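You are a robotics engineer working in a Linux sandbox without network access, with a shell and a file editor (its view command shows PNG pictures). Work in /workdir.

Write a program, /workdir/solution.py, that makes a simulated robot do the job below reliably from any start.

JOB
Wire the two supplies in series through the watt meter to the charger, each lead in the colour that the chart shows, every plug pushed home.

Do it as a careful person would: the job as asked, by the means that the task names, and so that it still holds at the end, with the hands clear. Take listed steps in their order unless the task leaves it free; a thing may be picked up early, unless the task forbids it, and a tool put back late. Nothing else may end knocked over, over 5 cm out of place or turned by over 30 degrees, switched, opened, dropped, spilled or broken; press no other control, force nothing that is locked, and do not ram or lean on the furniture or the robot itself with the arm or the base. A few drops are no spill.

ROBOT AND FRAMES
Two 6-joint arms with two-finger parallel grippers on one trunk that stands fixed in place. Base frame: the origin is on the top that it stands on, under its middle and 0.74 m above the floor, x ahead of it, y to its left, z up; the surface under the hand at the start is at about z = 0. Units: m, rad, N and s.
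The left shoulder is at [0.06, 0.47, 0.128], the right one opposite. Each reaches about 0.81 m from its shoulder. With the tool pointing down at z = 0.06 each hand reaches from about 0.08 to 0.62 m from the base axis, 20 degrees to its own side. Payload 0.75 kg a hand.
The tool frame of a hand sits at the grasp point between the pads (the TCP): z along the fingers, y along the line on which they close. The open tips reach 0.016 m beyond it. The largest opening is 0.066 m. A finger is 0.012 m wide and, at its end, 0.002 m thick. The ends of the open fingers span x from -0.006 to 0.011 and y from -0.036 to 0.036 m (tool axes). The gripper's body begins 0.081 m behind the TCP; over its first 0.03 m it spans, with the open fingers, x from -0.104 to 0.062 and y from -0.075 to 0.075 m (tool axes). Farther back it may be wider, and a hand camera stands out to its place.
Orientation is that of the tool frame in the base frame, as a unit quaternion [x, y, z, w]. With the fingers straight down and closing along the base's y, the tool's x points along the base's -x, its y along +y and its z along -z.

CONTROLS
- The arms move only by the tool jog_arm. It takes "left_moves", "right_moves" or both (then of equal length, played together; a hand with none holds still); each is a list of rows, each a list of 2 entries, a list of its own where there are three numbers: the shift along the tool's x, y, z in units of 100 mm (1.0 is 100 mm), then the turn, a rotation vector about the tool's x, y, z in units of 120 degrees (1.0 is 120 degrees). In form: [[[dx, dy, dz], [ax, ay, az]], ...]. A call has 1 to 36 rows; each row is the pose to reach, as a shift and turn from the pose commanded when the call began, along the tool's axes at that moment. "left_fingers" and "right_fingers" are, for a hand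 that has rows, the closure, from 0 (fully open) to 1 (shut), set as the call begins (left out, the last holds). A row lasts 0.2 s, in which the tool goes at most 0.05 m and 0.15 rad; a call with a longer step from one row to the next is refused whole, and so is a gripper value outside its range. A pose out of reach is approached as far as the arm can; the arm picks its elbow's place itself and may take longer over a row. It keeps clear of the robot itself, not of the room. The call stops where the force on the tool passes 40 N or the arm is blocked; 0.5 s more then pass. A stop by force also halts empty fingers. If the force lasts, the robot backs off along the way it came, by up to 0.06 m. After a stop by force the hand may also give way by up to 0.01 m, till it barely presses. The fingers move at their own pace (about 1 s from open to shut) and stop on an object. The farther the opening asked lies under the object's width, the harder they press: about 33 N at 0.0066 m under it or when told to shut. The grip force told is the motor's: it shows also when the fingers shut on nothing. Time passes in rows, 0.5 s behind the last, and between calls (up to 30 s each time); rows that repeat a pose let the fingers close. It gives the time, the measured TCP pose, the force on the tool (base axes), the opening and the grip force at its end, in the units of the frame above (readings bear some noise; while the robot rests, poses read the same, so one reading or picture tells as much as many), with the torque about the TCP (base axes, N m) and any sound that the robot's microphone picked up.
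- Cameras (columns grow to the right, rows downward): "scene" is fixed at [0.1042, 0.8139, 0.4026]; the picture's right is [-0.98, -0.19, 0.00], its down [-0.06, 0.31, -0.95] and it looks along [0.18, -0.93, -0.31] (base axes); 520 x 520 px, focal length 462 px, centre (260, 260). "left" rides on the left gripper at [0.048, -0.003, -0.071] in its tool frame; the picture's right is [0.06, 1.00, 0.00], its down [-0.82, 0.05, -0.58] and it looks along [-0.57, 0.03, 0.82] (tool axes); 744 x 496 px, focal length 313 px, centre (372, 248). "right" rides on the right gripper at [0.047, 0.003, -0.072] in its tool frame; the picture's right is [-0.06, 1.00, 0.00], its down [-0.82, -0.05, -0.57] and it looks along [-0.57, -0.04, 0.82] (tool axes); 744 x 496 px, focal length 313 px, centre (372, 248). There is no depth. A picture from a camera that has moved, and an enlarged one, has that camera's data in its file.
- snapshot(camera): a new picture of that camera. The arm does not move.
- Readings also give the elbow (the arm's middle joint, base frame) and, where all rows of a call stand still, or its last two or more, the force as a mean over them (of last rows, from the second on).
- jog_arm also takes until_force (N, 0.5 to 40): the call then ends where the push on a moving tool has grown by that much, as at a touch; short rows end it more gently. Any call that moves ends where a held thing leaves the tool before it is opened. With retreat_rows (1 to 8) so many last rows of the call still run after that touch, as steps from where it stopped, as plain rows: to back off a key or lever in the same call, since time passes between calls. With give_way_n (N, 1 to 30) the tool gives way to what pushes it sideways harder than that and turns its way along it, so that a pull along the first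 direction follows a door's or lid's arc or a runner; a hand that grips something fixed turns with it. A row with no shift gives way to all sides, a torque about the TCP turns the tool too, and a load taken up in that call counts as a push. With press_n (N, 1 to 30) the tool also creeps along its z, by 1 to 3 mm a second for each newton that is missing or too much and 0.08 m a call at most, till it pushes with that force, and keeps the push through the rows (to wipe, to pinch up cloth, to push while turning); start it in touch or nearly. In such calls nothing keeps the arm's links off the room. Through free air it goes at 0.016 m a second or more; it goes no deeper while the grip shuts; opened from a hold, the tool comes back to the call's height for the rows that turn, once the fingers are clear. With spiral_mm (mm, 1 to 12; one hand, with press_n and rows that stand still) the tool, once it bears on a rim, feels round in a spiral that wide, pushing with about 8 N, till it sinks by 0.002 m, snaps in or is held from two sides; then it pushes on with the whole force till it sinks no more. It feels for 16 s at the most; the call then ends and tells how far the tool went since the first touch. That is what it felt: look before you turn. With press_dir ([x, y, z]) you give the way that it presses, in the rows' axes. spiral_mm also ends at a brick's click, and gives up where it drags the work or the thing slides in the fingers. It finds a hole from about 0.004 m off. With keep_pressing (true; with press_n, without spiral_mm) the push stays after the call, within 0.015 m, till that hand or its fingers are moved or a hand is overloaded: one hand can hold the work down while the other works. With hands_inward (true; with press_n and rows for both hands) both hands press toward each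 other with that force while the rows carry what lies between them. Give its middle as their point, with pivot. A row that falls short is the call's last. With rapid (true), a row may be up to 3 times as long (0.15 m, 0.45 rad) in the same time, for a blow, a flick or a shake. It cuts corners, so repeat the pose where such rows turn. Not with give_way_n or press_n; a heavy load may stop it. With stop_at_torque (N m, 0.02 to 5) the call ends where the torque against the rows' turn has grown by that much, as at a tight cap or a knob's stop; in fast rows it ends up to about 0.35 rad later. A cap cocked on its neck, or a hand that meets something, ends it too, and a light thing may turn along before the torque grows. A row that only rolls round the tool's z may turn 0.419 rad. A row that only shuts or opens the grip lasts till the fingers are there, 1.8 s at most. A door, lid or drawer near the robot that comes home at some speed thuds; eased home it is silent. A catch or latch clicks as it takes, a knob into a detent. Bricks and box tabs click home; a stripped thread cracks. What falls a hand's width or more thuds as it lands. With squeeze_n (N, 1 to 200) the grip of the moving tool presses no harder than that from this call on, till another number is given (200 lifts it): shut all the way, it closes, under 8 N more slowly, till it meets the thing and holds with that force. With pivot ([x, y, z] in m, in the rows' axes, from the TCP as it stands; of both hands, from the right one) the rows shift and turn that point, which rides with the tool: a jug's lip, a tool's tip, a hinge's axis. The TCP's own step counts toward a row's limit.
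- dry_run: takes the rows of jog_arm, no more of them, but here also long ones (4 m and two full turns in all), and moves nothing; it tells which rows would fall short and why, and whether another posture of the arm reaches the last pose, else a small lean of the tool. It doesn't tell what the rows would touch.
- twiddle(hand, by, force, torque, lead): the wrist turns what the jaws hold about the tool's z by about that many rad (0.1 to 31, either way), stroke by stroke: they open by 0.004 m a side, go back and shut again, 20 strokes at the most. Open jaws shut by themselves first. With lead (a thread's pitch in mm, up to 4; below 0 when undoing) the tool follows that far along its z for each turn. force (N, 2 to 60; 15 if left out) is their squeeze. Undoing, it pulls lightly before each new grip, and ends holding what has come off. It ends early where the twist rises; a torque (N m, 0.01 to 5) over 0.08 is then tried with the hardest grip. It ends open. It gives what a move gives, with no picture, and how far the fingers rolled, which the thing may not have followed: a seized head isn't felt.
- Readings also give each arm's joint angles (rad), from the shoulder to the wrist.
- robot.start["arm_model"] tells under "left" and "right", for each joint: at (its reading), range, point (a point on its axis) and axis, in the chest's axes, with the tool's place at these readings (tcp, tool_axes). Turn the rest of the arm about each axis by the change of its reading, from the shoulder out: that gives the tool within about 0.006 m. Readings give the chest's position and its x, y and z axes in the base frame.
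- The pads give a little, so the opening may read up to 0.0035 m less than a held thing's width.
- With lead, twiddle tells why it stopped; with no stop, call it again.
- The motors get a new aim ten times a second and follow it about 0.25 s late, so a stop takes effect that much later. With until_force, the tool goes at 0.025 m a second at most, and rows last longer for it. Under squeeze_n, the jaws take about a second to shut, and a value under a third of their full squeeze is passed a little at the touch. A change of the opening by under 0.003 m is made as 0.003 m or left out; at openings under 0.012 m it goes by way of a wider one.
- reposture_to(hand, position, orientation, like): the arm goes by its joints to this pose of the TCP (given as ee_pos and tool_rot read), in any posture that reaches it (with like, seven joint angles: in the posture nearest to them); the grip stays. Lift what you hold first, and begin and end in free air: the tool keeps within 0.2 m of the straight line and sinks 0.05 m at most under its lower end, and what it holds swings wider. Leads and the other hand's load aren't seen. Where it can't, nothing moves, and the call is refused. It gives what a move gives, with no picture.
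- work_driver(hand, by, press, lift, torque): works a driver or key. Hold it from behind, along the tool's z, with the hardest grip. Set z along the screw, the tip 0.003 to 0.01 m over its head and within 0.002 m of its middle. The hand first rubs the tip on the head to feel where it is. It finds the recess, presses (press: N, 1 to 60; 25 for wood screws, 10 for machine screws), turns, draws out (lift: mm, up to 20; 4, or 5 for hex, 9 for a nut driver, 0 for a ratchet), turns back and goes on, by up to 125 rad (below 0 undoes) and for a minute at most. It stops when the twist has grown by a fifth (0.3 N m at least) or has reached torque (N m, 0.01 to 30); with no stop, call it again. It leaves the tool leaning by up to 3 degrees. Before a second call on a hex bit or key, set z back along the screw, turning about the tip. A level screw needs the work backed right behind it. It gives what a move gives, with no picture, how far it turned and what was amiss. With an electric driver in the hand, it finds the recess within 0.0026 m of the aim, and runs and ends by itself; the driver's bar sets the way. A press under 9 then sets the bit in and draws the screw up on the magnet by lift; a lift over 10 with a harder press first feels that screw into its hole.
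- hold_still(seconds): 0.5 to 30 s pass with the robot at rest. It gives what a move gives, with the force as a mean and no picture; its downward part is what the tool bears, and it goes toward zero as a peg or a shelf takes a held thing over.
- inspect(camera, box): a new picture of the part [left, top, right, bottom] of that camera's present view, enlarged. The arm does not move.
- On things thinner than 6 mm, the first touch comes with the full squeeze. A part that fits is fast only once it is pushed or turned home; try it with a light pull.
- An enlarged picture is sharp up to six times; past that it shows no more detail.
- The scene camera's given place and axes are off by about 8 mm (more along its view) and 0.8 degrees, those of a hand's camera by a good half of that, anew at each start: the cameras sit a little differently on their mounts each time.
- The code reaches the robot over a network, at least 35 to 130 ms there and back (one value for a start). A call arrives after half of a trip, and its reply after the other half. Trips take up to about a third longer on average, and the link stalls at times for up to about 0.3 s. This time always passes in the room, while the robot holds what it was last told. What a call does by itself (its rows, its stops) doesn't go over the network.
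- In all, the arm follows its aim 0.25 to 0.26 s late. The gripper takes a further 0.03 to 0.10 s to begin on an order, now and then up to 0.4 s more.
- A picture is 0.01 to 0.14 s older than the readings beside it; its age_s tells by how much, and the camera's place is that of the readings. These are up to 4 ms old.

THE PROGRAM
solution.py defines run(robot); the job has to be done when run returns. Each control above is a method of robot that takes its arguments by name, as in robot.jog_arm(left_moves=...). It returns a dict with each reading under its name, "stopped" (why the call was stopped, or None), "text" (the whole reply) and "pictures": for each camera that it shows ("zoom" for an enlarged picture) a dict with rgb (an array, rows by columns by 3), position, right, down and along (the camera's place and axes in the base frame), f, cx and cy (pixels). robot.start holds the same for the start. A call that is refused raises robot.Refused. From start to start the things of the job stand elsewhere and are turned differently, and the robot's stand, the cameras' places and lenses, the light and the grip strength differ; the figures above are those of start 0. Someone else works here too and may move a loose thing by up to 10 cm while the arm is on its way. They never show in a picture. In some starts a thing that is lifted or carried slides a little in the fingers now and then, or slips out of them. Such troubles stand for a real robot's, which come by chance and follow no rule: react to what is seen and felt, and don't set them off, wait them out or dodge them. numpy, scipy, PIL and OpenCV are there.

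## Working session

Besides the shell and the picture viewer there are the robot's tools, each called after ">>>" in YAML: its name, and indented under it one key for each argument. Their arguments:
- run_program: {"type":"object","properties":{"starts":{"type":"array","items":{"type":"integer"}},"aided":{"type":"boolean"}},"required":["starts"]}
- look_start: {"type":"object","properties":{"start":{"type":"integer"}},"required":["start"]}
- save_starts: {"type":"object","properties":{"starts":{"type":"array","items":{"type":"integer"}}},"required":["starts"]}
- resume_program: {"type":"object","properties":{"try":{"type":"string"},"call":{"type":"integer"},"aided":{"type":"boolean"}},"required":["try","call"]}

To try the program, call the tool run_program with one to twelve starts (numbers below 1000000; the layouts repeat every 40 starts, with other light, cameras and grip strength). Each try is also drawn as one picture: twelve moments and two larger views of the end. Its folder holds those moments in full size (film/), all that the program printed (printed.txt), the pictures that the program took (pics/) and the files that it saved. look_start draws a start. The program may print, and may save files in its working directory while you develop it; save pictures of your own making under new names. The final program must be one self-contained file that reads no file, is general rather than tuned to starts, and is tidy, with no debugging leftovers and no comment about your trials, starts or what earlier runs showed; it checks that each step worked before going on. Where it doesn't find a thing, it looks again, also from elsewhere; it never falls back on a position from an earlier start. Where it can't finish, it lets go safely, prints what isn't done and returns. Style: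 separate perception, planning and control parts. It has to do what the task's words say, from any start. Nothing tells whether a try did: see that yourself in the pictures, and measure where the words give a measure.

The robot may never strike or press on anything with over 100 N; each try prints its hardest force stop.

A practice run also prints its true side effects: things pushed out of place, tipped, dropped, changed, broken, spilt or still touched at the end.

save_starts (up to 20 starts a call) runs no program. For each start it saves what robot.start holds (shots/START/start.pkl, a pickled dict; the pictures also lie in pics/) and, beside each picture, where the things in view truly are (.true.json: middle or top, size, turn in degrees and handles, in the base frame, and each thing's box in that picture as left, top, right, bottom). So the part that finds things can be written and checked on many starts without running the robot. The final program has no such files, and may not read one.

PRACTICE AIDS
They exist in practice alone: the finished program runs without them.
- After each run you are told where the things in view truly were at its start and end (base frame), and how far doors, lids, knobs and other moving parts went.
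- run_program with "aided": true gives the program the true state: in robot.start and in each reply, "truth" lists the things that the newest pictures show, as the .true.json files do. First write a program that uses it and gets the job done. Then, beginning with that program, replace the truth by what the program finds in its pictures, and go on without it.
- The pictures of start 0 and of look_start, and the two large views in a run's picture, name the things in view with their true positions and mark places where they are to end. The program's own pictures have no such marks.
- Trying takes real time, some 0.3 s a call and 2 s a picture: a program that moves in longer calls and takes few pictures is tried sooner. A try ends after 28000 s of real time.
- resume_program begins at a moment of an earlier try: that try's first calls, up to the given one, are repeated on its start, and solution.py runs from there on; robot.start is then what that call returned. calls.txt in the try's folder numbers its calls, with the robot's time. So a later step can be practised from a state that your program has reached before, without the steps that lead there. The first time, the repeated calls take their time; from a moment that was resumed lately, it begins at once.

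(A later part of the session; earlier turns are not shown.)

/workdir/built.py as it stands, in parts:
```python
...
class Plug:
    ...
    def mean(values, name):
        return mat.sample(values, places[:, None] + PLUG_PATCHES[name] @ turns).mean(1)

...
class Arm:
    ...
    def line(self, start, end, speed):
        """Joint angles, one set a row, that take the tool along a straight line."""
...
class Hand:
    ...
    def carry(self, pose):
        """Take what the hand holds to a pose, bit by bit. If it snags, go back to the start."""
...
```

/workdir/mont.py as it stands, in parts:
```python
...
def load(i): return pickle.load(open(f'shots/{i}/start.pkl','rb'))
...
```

```bash
cd /workdir && ls shots/7 shots/7/pics; cat shots/7/pics/000_scene.true.json | head -c 3000; cat pm.py; ls runs/032_start207 runs/032_start207/pics | head -40
```

```text
shots/7:
pics
start.pkl

shots/7/pics:
000_left.json
000_left.png
000_left.true.json
000_right.json
000_right.png
000_right.true.json
000_scene.json
000_scene.png
000_scene.true.json
{"time_s": 0.0, "things": [{"name": "yellow lead", "centre": [0.116, 0.084, 0.004], "corners": [[0.058, 0.076, 0.006], [0.09, 0.033, 0.006], [0.197, 0.103, 0.007], [0.159, 0.152, 0.007]], "top_z": 0.007, "box": [197, 345, 296, 379]}, {"name": "yellow banana plug", "centre": [0.181, 0.166, 0.007], "size": [0.013, 0.013, 0.055], "yaw": -56.0, "tilt": 90, "foot_top_z": [0.0, 0.013], "box": [160, 358, 197, 371]}, {"name": "yellow banana plug", "centre": [0.219, 0.117, 0.007], "size": [0.013, 0.013, 0.055], "yaw": -56.0, "tilt": 90, "foot_top_z": [0.0, 0.013], "box": [172, 339, 208, 351]}, {"name": "black lead", "centre": [0.081, 0.23, 0.003], "corners": [[0.025, 0.247, 0.002], [0.035, 0.194, 0.002], [0.162, 0.214, 0.007], [0.15, 0.275, 0.007]],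 "top_z": 0.007, "box": [123, 380, 234, 441]}, {"name": "black banana plug", "centre": [0.175, 0.279, 0.007], "size": [0.013, 0.013, 0.055], "yaw": -79.0, "tilt": 90, "foot_top_z": [0.0, 0.013], "box": [94, 388, 125, 405]}, {"name": "black banana plug", "centre": [0.187, 0.218, 0.007], "size": [0.013, 0.013, 0.055], "yaw": -79.0, "tilt": 90, "foot_top_z": [0.0, 0.013], "box": [131, 368, 161, 384]}, {"name": "red lead", "centre": [0.158, -0.139, 0.003], "corners": [[0.099, -0.142, 0.002], [0.127, -0.187, 0.002], [0.241, -0.127, 0.007], [0.207, -0.074, 0.007]], "top_z": 0.007, "box": [282, 299, 334, 324]}, {"name": "red banana plug", "centre": [0.229, -0.061, 0.007], "size": [0.013, 0.013, 0.055], "yaw": -57.0, "tilt": 90, "foot_top_z": [0.0, 0.013], "box": [251, 307, 282, 316]}, {"name": "red banana plug", "centre": [0.262, -0.113, 0.007], "size": [0.013, 0.013, 0.055], "yaw": -57.0, "tilt": 90, "foot_top_z": [0.0, 0.013], "box": [259, 294, 288, 304]}, {"name": "black lead", "centre": [0.118, 0.02, 0.004], "corners": [[0.065, 0.043, 0.002], [0.07, -0.01, 0.002], [0.198, -0.008, 0.007], [0.191, 0.058, 0.008]], "top_z": 0.008, "box": [231, 324, 317, 367]}, {"name": "black banana plug", "centre": [0.216, 0.058, 0.007], "size": [0.013, 0.013, 0.055], "yaw": -88.0, "tilt": 88, "foot_top_z": [-0.001, 0.015], "box": [208, 328, 233, 341]}, {"name": "black banana plug", "centre": [0.224, -0.006, 0.007], "size": [0.013, 0.013, 0.055], "yaw": -87.0, "tilt": 90, "foot_top_z": [0.0, 0.013], "box": [234, 315, 260, 328]}, {"name": "red lead", "centre": [0.069, -0.221, 0.003], "corners": [[0.016, -0.245, 0.002], [0.144, -0.255, 0.007], [0.146, -0.193, 0.007], [0.019, -0.192, 0.002]], "top_z": 0.007, "box": [374, 297, 431, 329]}, {"name": "red banana plug", "centre": [0.172, -0.195, 0.007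], "size": [0.013, 0.013, 0.055], "yaw": -93.0, "tilt": 90, "foot_top_z": [0.0, 0.013], "box": [328, 295, 347, 304]}, {"name": "charging rig", "centre": [0.405, 0.018, 0.043], "size": [0.595, 0.175, 0.086], "yaw": -88.0, "tilt": 0, "foot_top_z": [0.0, 0.086], "box": [0, 225, 306, 370]}, {"name": "wiring chart", "centre": [0.563, 0.031, 0.162], "size": [0.42, 0.09, 0.323], "yaw": -90.0, "tilt": 0, "foot_top_z": [0.0, 0.323], "box": [0, 117, 211, """python3 pm.py RUN cols width n... : montage of saved pictures"""
import glob,sys,cv2,numpy as np
run=glob.glob('runs/'+sys.argv[1])[0]; cols=int(sys.argv[2]); W=int(sys.argv[3]); ims=[]
for n in sys.argv[4:]:
    im=cv2.imread(glob.glob(run+'/pics/%03d_*.png'%int(n))[0])[::-1,::-1]
    H=int(W*0.72); s=min(W/im.shape[1],H/im.shape[0]); im=cv2.resize(im,None,fx=s,fy=s,interpolation=cv2.INTER_AREA)
    c=np.zeros((H,W,3),'u1'); c[:im.shape[0],:im.shape[1]]=im[:H,:W]; cv2.putText(c,n,(4,20),0,.7,(0,255,255),2); ims.append(c)
while len(ims)%cols: ims.append(ims[0]*0)
cv2.imwrite('tmp/a.png',np.vstack([np.hstack(ims[i:i+cols]) for i in range(0,len(ims),cols)]))
runs/032_start207:
calls.txt
film
film.png
pics
printed.txt
solution.py

runs/032_start207/pics:
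000_left.json
000_left.png
000_right.json
000_right.png
000_scene.json
000_scene.png
004_left.json
004_left.png
006_left.json
006_left.png
008_left.json
008_left.png
011_left.json
011_left.png
013_left.json
013_left.png
016_left.json
016_left.png
018_left.json
018_left.png
023_right.json
023_right.png
026_right.json
026_right.png
028_right.json
028_right.png
030_right.json
030_right.png
033_right.json
033_right.png
035_right.json
```

```bash
cd /workdir && cat > tmp/lay.py <<'EOF'
import json,cv2,numpy as np,sys
COL={'black':(0,0,0),'red':(0,0,220),'yellow':(0,180,220)}
SY=[.2625,.2225,.1675,.1275,.0638,.0238,-.028,-.068,-.152,-.192]; SC='black yellow yellow red black red black red black red'.split()
def things(k):
    T={}
    for cam in ('scene','left','right'):
        for t in json.load(open(f'shots/{k}/pics/000_{cam}.true.json'))['things']:
            T[(t['name'],tuple(t['centre']))]=t
    return list(T.values())
def img(k,S=420):
    im=np.full((int(.46*S),int(.8*S),3),245,'u1')
    P=lambda p:(int((.4-p[1])*S),int((.44-p[0])*S))
    for t in things(k):
        if t['name'].endswith('lead'):
            cv2.polylines(im,[np.array([P(c) for c in t['corners']])],False,COL[t['name'].split()[0]],1,cv2.LINE_AA)
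        if 'plug' in t['name']:
            a=np.radians(t['yaw']+90); d=np.array([np.cos(a),np.sin(a),0])*.027; c=np.array(t['centre'])
            cv2.line(im,P(c-d),P(c+d*.4),COL[t['name'].split()[0]],5); cv2.line(im,P(c),P(c+d),(100,100,100),1)
        if t['name']=='charging rig':
            a=np.radians(t['yaw']+90); d=np.array([np.cos(a),np.sin(a),0]); e=np.array([-d[1],d[0],0]); c=np.array(t['centre'])-d*.0875
            cv2.line(im,P(c-e*.297),P(c+e*.297),(90,90,90),1)
            for y,cc in zip(SY,SC): cv2.circle(im,P(c+e*y),3,COL[cc],-1)
    cv2.circle(im,P([0,0]),int(.052*S),(150,150,150),1)
    cv2.putText(im,str(k),(3,15),0,.5,(200,0,0),1); cv2.rectangle(im,(0,0),(im.shape[1]-1,im.shape[0]-1),(0,0,0))
    return im
ims=[img(k) for k in range(40)]
cv2.imwrite('tmp/a.png',np.vstack([np.hstack(ims[i:i+5]) for i in range(0,40,5)]))
EOF
python3 - < tmp/lay.py
```

```text
(no output)
```

View /workdir/tmp/a.png

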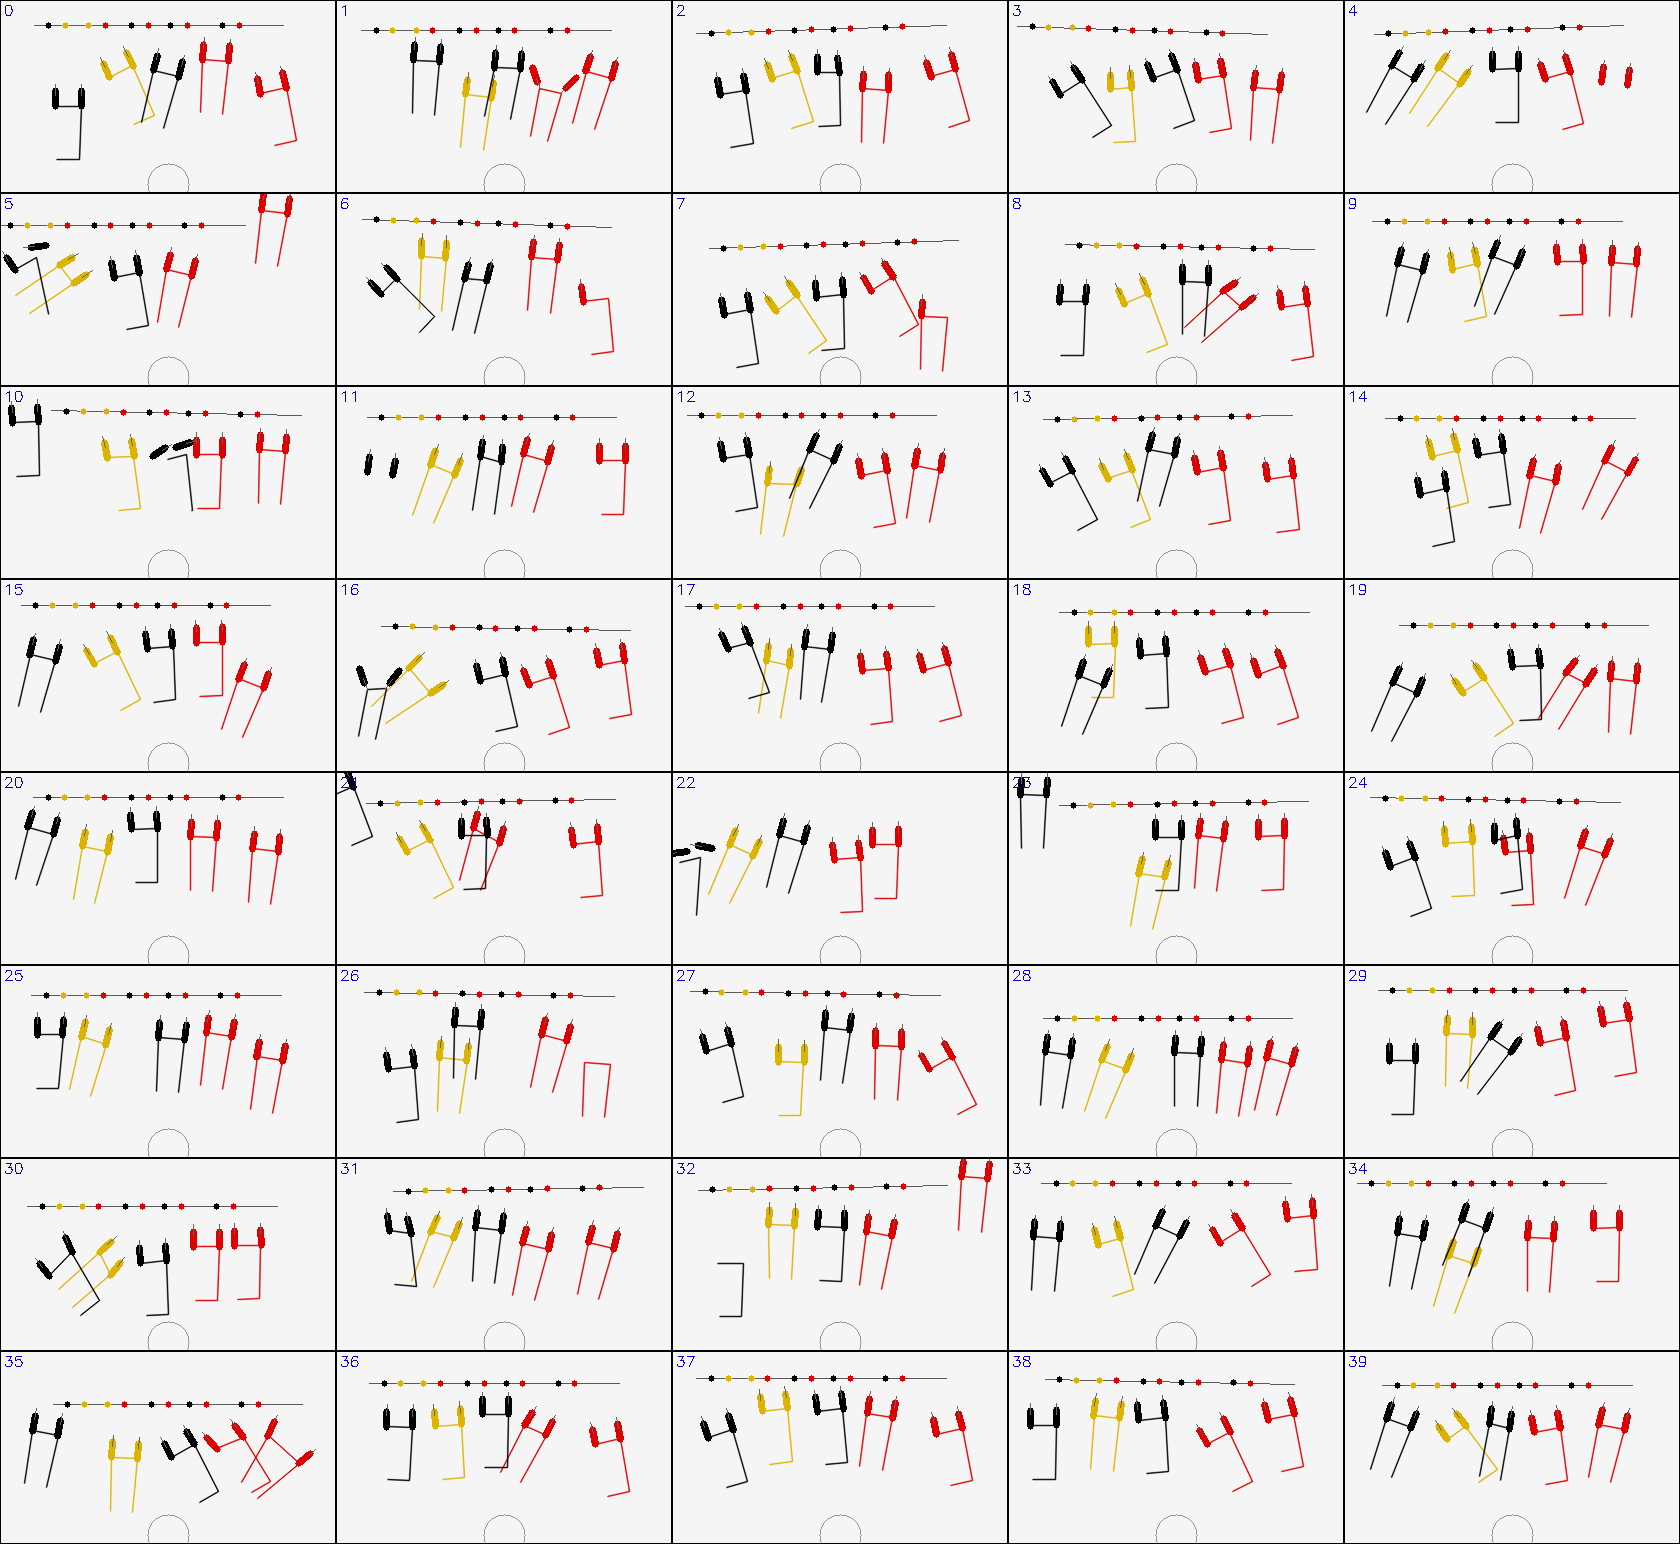

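```bash
cd /workdir && cat src/a_kinematics.py; python3 - <<'EOF'
import pickle,numpy as np
D=pickle.load(open('/workdir/tmp/carry.pkl','rb')); print(type(D),len(D)); print(D[0])
EOF
ls -t tmp/*.py | head; grep -l carry.pkl tmp/*.py
```

```text
class Chain:
    """Kinematics of one arm, from the model that the robot tells."""

    def __init__(self, model, chest):
        self.home = np.array(model["at"])[JOINTS]
        self.limits = np.array(model["range"])[JOINTS]
        self.points = chest(np.array(model["point"])[JOINTS])
        self.axes = unit(np.array(model["axis"])[JOINTS]) @ chest.R.T
        self.tool = chest @ Pose(model["tcp"], Rotation.from_matrix(np.array(model["tool_axes"]).T).as_matrix())

    def links(self, angles):
        """The tool's pose, and each joint's place and axis."""
        carried, points, axes = Pose(), [], []
        for point, axis, turn in zip(self.points, self.axes, Rotation.from_rotvec(
                self.axes * (angles - self.home)[:, None]).as_matrix()):
            points.append(carried(point))
            axes.append(carried.R @ axis)
            carried = carried @ Pose(point - turn @ point, turn)
        return carried @ self.tool, np.array(points), np.array(axes)

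    def forward(self, angles):
        return self.links(angles)[0]

    def jacobian(self, angles, at):
        """Twist of a frame at the point `at`, riding on the tool, for each joint's turn."""
        _, points, axes = self.links(angles)
        return np.vstack([np.cross(axes, at - points).T, axes.T])

    def inverse(self, pose, near):
        """Joint angles for a pose, reached smoothly from `near`. None if there are none."""
        angles = np.array(near, float)
        for _ in range(40):
            tool, points, axes = self.links(angles)
            miss = pose.twist_from(tool)
            if np.abs(miss).max() < 1e-6:
                return angles
            jacobian = np.vstack([np.cross(axes, tool.p - points).T, axes.T])
            step = np.linalg.solve(jacobian.T @ jacobian + 1e-6 * np.eye(6), jacobian.T @ miss)
            angles += step * min(1.0, 0.35 / np.abs(step).max())
        return None

    def allows(self, angles, margin=0.05):
        """Whether these angles are clear of the joints' ends and of a stretched elbow."""
        return bool(angles is not None and angles[2] > 0.3
                    and np.all((angles > self.limits[:, 0] + margin) & (angles < self.limits[:, 1] - margin)))
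<class 'list'> 1697
{'run': 'runs/021_start121', 'm': 45, 'first': True, 'q': array([ 0.86902321,  0.16560987,  2.14669528, -0.30270241,  0.70159607,
        1.02120679]), 'lag': array([ 0.00048569, -0.00055614,  0.00159843, -0.00061826, -0.002323  ,
       -0.00070313]), 'J': array([[-2.49300000e-01, -7.12074470e-02, -2.55907330e-01,
        -1.10672675e-01, -9.01280665e-02,  7.45005608e-05],
       [-2.61100000e-01,  8.42353222e-02,  3.02727275e-01,
        -5.94965392e-02,  1.77081513e-01,  8.60073662e-05],
       [-0.00000000e+00, -3.58949503e-01, -2.50770403e-01,
        -2.83946719e-02, -2.03843152e-02,  1.96251499e-05],
       [ 0.00000000e+00,  7.63692857e-01,  7.63692857e-01,
        -4.76050236e-01,  8.58947656e-01, -2.41930539e-01],
       [ 0.00000000e+00,  6.45579755e-01,  6.45579755e-01,
         5.63177334e-01,  4.62477860e-01, -1.18220402e-02],
       [-1.00000000e+00,  0.00000000e+00,  4.71673615e-18,
         6.75431316e-01,  2.19825278e-01,  9.70221549e-01]]), 'w': array([ 0.7 ,  0.3 ,  0.9 , -0.05, -0.01, -0.02]), 'p': array([0.3213, 0.2207, 0.0178]), 'side': 'left'}
tmp/lay.py
tmp/x.py
tmp/mm.py
tmp/blk.py
tmp/b2.py
tmp/p1.py
tmp/q2.py
tmp/q.py
tmp/f1.py
tmp/c1.py
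tmp/x.py
```

```bash
cd /workdir && cat > tmp/sn.py <<'EOF'
import pickle,numpy as np
np.set_printoptions(suppress=True,linewidth=200,precision=2)
D=pickle.load(open('/workdir/tmp/carry.pkl','rb'))
T=np.array([d['w']@d['J'] for d in D]); sg=np.array([[1]*6 if d['side']=='left' else [-1,1,1,-1,1,-1] for d in D])
print('mean',(T*sg).mean(0),'sd',T.std(0)); print(np.corrcoef((T*sg).T))
sd=T.std(0)
out=[]
for i,d in enumerate(D):
    if d['first']: continue
    mv=d['p']-D[i-1]['p']
    if np.linalg.norm(mv)<0.005: continue
    u=mv/np.linalg.norm(mv); s=u@d['J'][:3]/sd; t=T[i]/sd
    out.append((-(s@t)/(s@s),1/np.sqrt(s@s),-d['w'][:3]@u,abs(u[2]),i))
O=np.array(out); print(len(O))
for name,m in (('horizontal',O[:,3]<.5),('vertical',O[:,3]>.5)):
    print(name,m.sum(),'white',np.percentile(O[m,0],[0,1,50,90,99,99.7,100]),'sigma',np.percentile(O[m,1],[0,50,100]),'raw',np.percentile(O[m,2],[0,1,50,90,99,99.7,100]))
for o in O[np.argsort(-O[:,0])[:12]]:
    d=D[int(o[4])]; print(o[:4],d['run'],d['m'],d['side'],d['p'],T[int(o[4])])
# ridge estimate of any force
F=[]
for i,d in enumerate(D):
    A=d['J'][:3].T/sd[:,None]; F.append(np.linalg.solve(A.T@A+np.eye(3)/10**2,A.T@(T[i]/sd)))
F=np.array(F); print(F.std(0),np.percentile(np.linalg.norm(F,axis=1),[50,90,99,99.7,100]))
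EOF
python3 - < tmp/sn.py
```

```text
mean [ 0.01  0.27  0.03  0.01 -0.11  0.  ] sd [0.29 0.47 1.12 0.14 0.68 0.05]
[[ 1.   -0.07 -0.11  0.31 -0.13  0.04]
 [-0.07  1.    0.73  0.13  0.59  0.05]
 [-0.11  0.73  1.    0.12  0.95  0.05]
 [ 0.31  0.13  0.12  1.    0.08  0.5 ]
 [-0.13  0.59  0.95  0.08  1.    0.05]
 [ 0.04  0.05  0.05  0.5   0.05  1.  ]]
1517
horizontal 1008 white [-5.6  -3.36  0.26  1.76  4.55  5.38 10.14] sigma [0.44 0.85 2.59] raw [-9.61 -4.97  0.46  3.85  7.71  8.93 12.86]
vertical 509 white [-3.48 -2.54  0.42  2.07  3.51  3.79  3.85] sigma [0.68 1.12 2.01] raw [-2.75 -1.62  0.75  1.99  3.04  3.29  4.05]
[10.14  2.28  7.08  0.01] runs/021_start146 171 left [0.3  0.03 0.08] [-0.56  1.67  2.63  0.22  1.31  0.05]
[6.71 2.5  6.1  0.14] runs/021_start146 465 right [ 0.31 -0.04  0.08] [-0.37  0.43  1.81  0.14  1.15  0.05]
[6.17 2.02 3.63 0.06] runs/031_start181 55 right [ 0.31 -0.04  0.08] [-0.39  0.97  1.54  0.19  0.82  0.1 ]
[5.38 1.2  8.58 0.  ] runs/021_start121 345 right [ 0.3  -0.03  0.08] [-0.98  1.09  2.91  0.04  1.7   0.02]
[5.32 2.25 4.56 0.25] runs/031_start161 88 left [0.28 0.19 0.02] [-0.49  0.11 -1.22 -0.23 -0.58 -0.03]
[5.15 1.88 4.26 0.09] runs/031_start190 55 left [0.26 0.1  0.08] [-0.55  0.67  1.71  0.01  0.82  0.05]
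[4.89 1.14 4.03 0.06] runs/031_start161 270 right [ 0.29 -0.14  0.08] [0.5  1.18 2.02 0.46 0.84 0.08]
[4.89 1.73 2.76 0.04] runs/031_start190 50 left [0.21 0.21 0.08] [-0.09  0.59  1.31  0.34  0.46  0.11]
[4.81 1.35 5.07 0.14] runs/031_start192 55 left [0.28 0.13 0.08] [0.08 0.99 2.12 0.32 0.88 0.02]
[4.61 1.99 4.46 0.  ] runs/031_start190 53 left [0.24 0.14 0.08] [-0.49  0.45  1.68  0.07  0.83 -0.01]
[4.56 1.63 5.64 0.07] runs/021_start138 333 left [0.24 0.13 0.08] [-0.    0.53  2.12  0.23  1.05 -0.02]
[4.52 1.73 5.74 0.1 ] runs/031_start186 463 right [ 0.28 -0.08  0.08] [-0.3   1.    2.32  0.26  1.09 -0.02]
[1.46 3.08 0.91] [ 2.43  5.47 10.36 11.7  15.74]
```

```bash
cd /workdir && head -c 600 runs/032_start207/calls.txt; wc -l runs/032_start207/calls.txt; grep -ci stop runs/032_start207/calls.txt; cat runs/032_start207/printed.txt; ls runs/032_start207/pics | grep png | sed 's/.png//' | tr '\n' ' ' | cut -c1-4200
```

```text
1 4.4 s jog_arm
2 6.6 s jog_arm
3 6.7 s snapshot
4 8.3 s jog_arm
5 8.4 s snapshot
6 10.0 s jog_arm
7 10.1 s snapshot
8 12.7 s jog_arm
9 12.7 s snapshot
10 16.6 s jog_arm
11 16.7 s snapshot
12 18.7 s jog_arm
13 18.8 s snapshot
14 20.9 s jog_arm
15 21.0 s snapshot
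16 22.9 s jog_arm
17 27.9 s jog_arm
18 32.4 s jog_arm
19 32.5 s snapshot
20 34.1 s jog_arm
21 34.1 s snapshot
22 35.8 s jog_arm
23 35.9 s snapshot
24 38.4 s jog_arm
25 38.5 s snapshot
26 40.4 s jog_arm
27 40.5 s snapshot
28 42.5 s jog_arm
29 42.5 s snapshot
30 44.6 s jog_arm
31 44.7 s snapshot
32 46.6 s jog_arm
33 51.8 s jog_arm
34 53.1445 runs/032_start207/calls.txt
0
Not done: the black plug for charger - is not home.
The job could not be finished and checked.
000_left 000_right 000_scene 004_left 006_left 008_left 011_left 013_left 016_left 018_left 023_right 026_right 028_right 030_right 033_right 035_right 037_right 043_zoom 044_zoom 046_zoom 047_zoom 050_zoom 052_zoom 071_zoom 073_zoom 099_zoom 1000_zoom 1002_zoom 1003_zoom 1005_zoom 1009_zoom 1010_zoom 1012_zoom 1013_zoom 1015_zoom 1016_zoom 1018_zoom 1019_zoom 1022_zoom 1027_zoom 1028_zoom 1030_zoom 1031_zoom 1033_zoom 1034_zoom 1036_zoom 1037_zoom 1039_zoom 1040_zoom 1043_zoom 1044_zoom 1046_zoom 104_zoom 1050_zoom 1051_zoom 1053_zoom 1054_zoom 1056_zoom 1057_zoom 1059_zoom 105_zoom 1060_zoom 1062_zoom 1063_zoom 1065_zoom 1066_zoom 1068_zoom 1072_zoom 1073_zoom 1075_zoom 1076_zoom 1078_zoom 1079_zoom 107_zoom 1081_zoom 1082_zoom 1084_zoom 1085_zoom 1087_zoom 1088_zoom 108_zoom 1091_zoom 1095_zoom 1096_zoom 1098_zoom 1099_zoom 1101_zoom 1102_zoom 1104_zoom 1105_zoom 1107_zoom 1108_zoom 1110_zoom 1111_zoom 1113_zoom 1117_zoom 1118_zoom 111_zoom 1120_zoom 1121_zoom 1123_zoom 1124_zoom 1126_zoom 1127_zoom 1129_zoom 1130_zoom 1132_zoom 1133_zoom 1135_zoom 1139_zoom 113_zoom 1140_zoom 1142_zoom 1143_zoom 1145_zoom 1146_zoom 1148_zoom 1149_zoom 1151_zoom 1152_zoom 1154_zoom 1155_zoom 1158_zoom 1162_zoom 1163_zoom 1165_zoom 1166_zoom 1168_zoom 1169_zoom 1171_zoom 1172_zoom 1174_zoom 1175_zoom 1177_zoom 1178_zoom 1180_zoom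 1184_zoom 1185_zoom 1187_zoom 1188_zoom 1190_zoom 1191_zoom 1193_zoom 1194_zoom 1196_zoom 1197_zoom 1199_zoom 1200_zoom 1202_zoom 1206_zoom 1207_zoom 1209_zoom 1210_zoom 1212_zoom 1213_zoom 1215_zoom 1216_zoom 1218_zoom 1219_zoom 1221_zoom 1222_zoom 1225_zoom 1229_zoom 1230_zoom 1232_zoom 1233_zoom 1235_zoom 1236_zoom 1238_zoom 1239_zoom 1241_zoom 1242_zoom 1244_zoom 1245_zoom 1247_zoom 1249_zoom 1253_zoom 1255_zoom 1257_zoom 127_zoom 1285_zoom 1289_zoom 1290_zoom 1292_zoom 1293_zoom 1295_zoom 129_zoom 1305_zoom 1306_zoom 1308_zoom 1309_zoom 1311_zoom 1315_zoom 1316_zoom 1318_zoom 1319_zoom 1321_zoom 1325_zoom 1326_zoom 1328_zoom 1329_zoom 1331_zoom 1335_zoom 1336_zoom 1338_zoom 1339_zoom 1341_zoom 1346_zoom 1347_zoom 1349_zoom 1350_zoom 1352_zoom 1362_zoom 1363_zoom 1365_zoom 1366_zoom 1368_zoom 1372_zoom 1373_zoom 1375_zoom 1376_zoom 1378_zoom 1382_zoom 1383_zoom 1385_zoom 1386_zoom 1388_zoom 1389_zoom 1391_zoom 1392_zoom 1394_zoom 1398_zoom 1399_zoom 1401_zoom 1402_zoom 1404_zoom 1405_zoom 1407_zoom 1408_zoom 1410_zoom 1415_zoom 1416_zoom 1418_zoom 1419_zoom 1421_zoom 1422_zoom 1424_zoom 1425_zoom 1427_zoom 1428_zoom 1430_zoom 1431_zoom 1433_zoom 1437_zoom 1438_zoom 1440_zoom 1441_zoom 1443_zoom 1444_zoom 1446_zoom 1447_zoom 1449_zoom 1453_zoom 1454_zoom 1456_zoom 1457_zoom 1459_zoom 1460_zoom 1462_zoom 1463_zoom 1465_zoom 1466_zoom 1468_zoom 1469_zoom 1471_zoom 1475_zoom 1476_zoom 1478_zoom 1479_zoom 1481_zoom 1482_zoom 1484_zoom 1485_zoom 1487_zoom 1488_zoom 1490_zoom 1491_zoom 1493_zoom 1498_zoom 1499_zoom 1501_zoom 1502_zoom 1504_zoom 1505_zoom 1507_zoom 1508_zoom 1510_zoom 1511_zoom 1513_zoom 1514_zoom 1516_zoom 157_zoom 161_zoom 162_zoom 164_zoom 165_zoom 168_zoom 177_zoom 178_zoom 180_zoom 181_zoom 183_zoom 194_zoom 196_zoom 198_zoom 199_zoom 201_zoom 203_zoom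 220_zoom 222_zoom 241_zoom 245_zoom 246_zoom 248_zoom 249_zoom 252_zoom 262_zoom 263_zoom 266_zoom 267_zoom 269_zoom 280_zoom 281_zoom 283_zoom 284_zoom 286_zoom 288_zoom 296_zoom 297_zoom 299_zoom 300_zoom 303_zoom 314_zoom 315_zoom 317_zoom 318_zoom 321_zoom 331_zoom 332_zoom 334_zoom 335_zoom 338_zoom 348_zoom 349_zoom 351_zoom 352_zoom 355_zoom 357_zoom 364_zoom 365_zoom 367_zoom 368_zoom 371_zoom 373_zoom 383_zoom 385_zoom 403_zoom 407_zoom 408_zoom 411_zoom 412_zoom 414_zoom 416_zoom 435_zoom 437_zoom 455_zoom 459_zoom 460_zoom 462_zoom 463_zoom 465_zoom 467_zoom 479_zoom 481_zoom 498_zoom 503_zoom 504_zoom 506_zoom 507_zoom 509_zoom 511_zoom 526_zoom 528_zoom 547_zoom 551_zoom 552_zoom 554_zoom 555_zoom 558_zoom 560_zoom 571_zoom 573_zoom 598_zoom 602_zoom 603_zoom 605_zoom 606_zoom 608_zoom 620_zoom 621_zoom 623_zoom 624_zoom 626_zoom 628_zoom 646_zoom 648_zoom 664_zoom 668_zoom 669_zoom 671_zoom 672_zoom 675_zoom 677_zoom 684_zoom 685_zoom 687_zoom 688_zoom 690_zoom 692_zoom 699_zoom 700_zoom 702_zoom 703_zoom 705_zoom 707_zoom 726_zoom 
```

```bash
cd /workdir && ls runs/032_start207/pics | grep png | sed 's/.png//' | sort -n | awk -F_ '$1>690 && $1<860' | tr '\n' ' '; python3 pm.py 032_start207 4 420 699 702 705 707 726 728 
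```

```text
692_zoom 699_zoom 700_zoom 702_zoom 703_zoom 705_zoom 707_zoom 726_zoom 728_right 730_zoom 734_zoom 735_zoom 737_zoom 738_zoom 740_zoom 742_zoom 747_zoom 748_zoom 750_zoom 751_zoom 754_zoom 759_zoom 760_zoom 762_zoom 763_zoom 765_zoom 769_zoom 770_zoom 772_zoom 773_zoom 775_zoom 786_zoom 787_zoom 789_zoom 790_zoom 792_zoom 796_zoom 797_zoom 799_zoom 800_zoom 802_zoom 812_zoom 813_zoom 815_zoom 816_zoom 819_zoom 823_zoom 824_zoom 826_zoom 827_zoom 829_zoom 831_zoom 835_zoom 836_zoom 838_zoom 839_zoom 841_zoom 842_zoom 844_zoom 845_zoom 847_zoom 848_zoom 850_zoom 851_zoom 853_zoom 
```

```bash
cd /workdir && python3 pm.py 032_start207 4 440 699 700 702 703 705 707 726 728 730 734 735 737; sed -n '705,730p' runs/032_start207/calls.txt | tr '\n' ';'
```

```text
705 1398.9 s jog_arm;706 1399.0 s inspect;707 1400.8 s jog_arm;708 1406.8 s jog_arm;709 1408.2 s jog_arm;710 1408.3 s inspect;711 1408.4 s inspect;712 1410.1 s jog_arm;713 1410.2 s inspect;714 1410.3 s inspect;715 1422.8 s jog_arm;716 1422.9 s inspect;717 1425.5 s jog_arm;718 1427.1 s jog_arm;719 1428.5 s jog_arm;720 1430.1 s jog_arm;721 1431.5 s jog_arm;722 1433.1 s jog_arm;723 1435.5 s jog_arm;724 1442.5 s jog_arm;725 1443.9 s jog_arm;726 1444.0 s inspect;727 1444.2 s inspect;728 1445.9 s jog_arm;729 1446.0 s inspect;730 1446.1 s inspect;
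```

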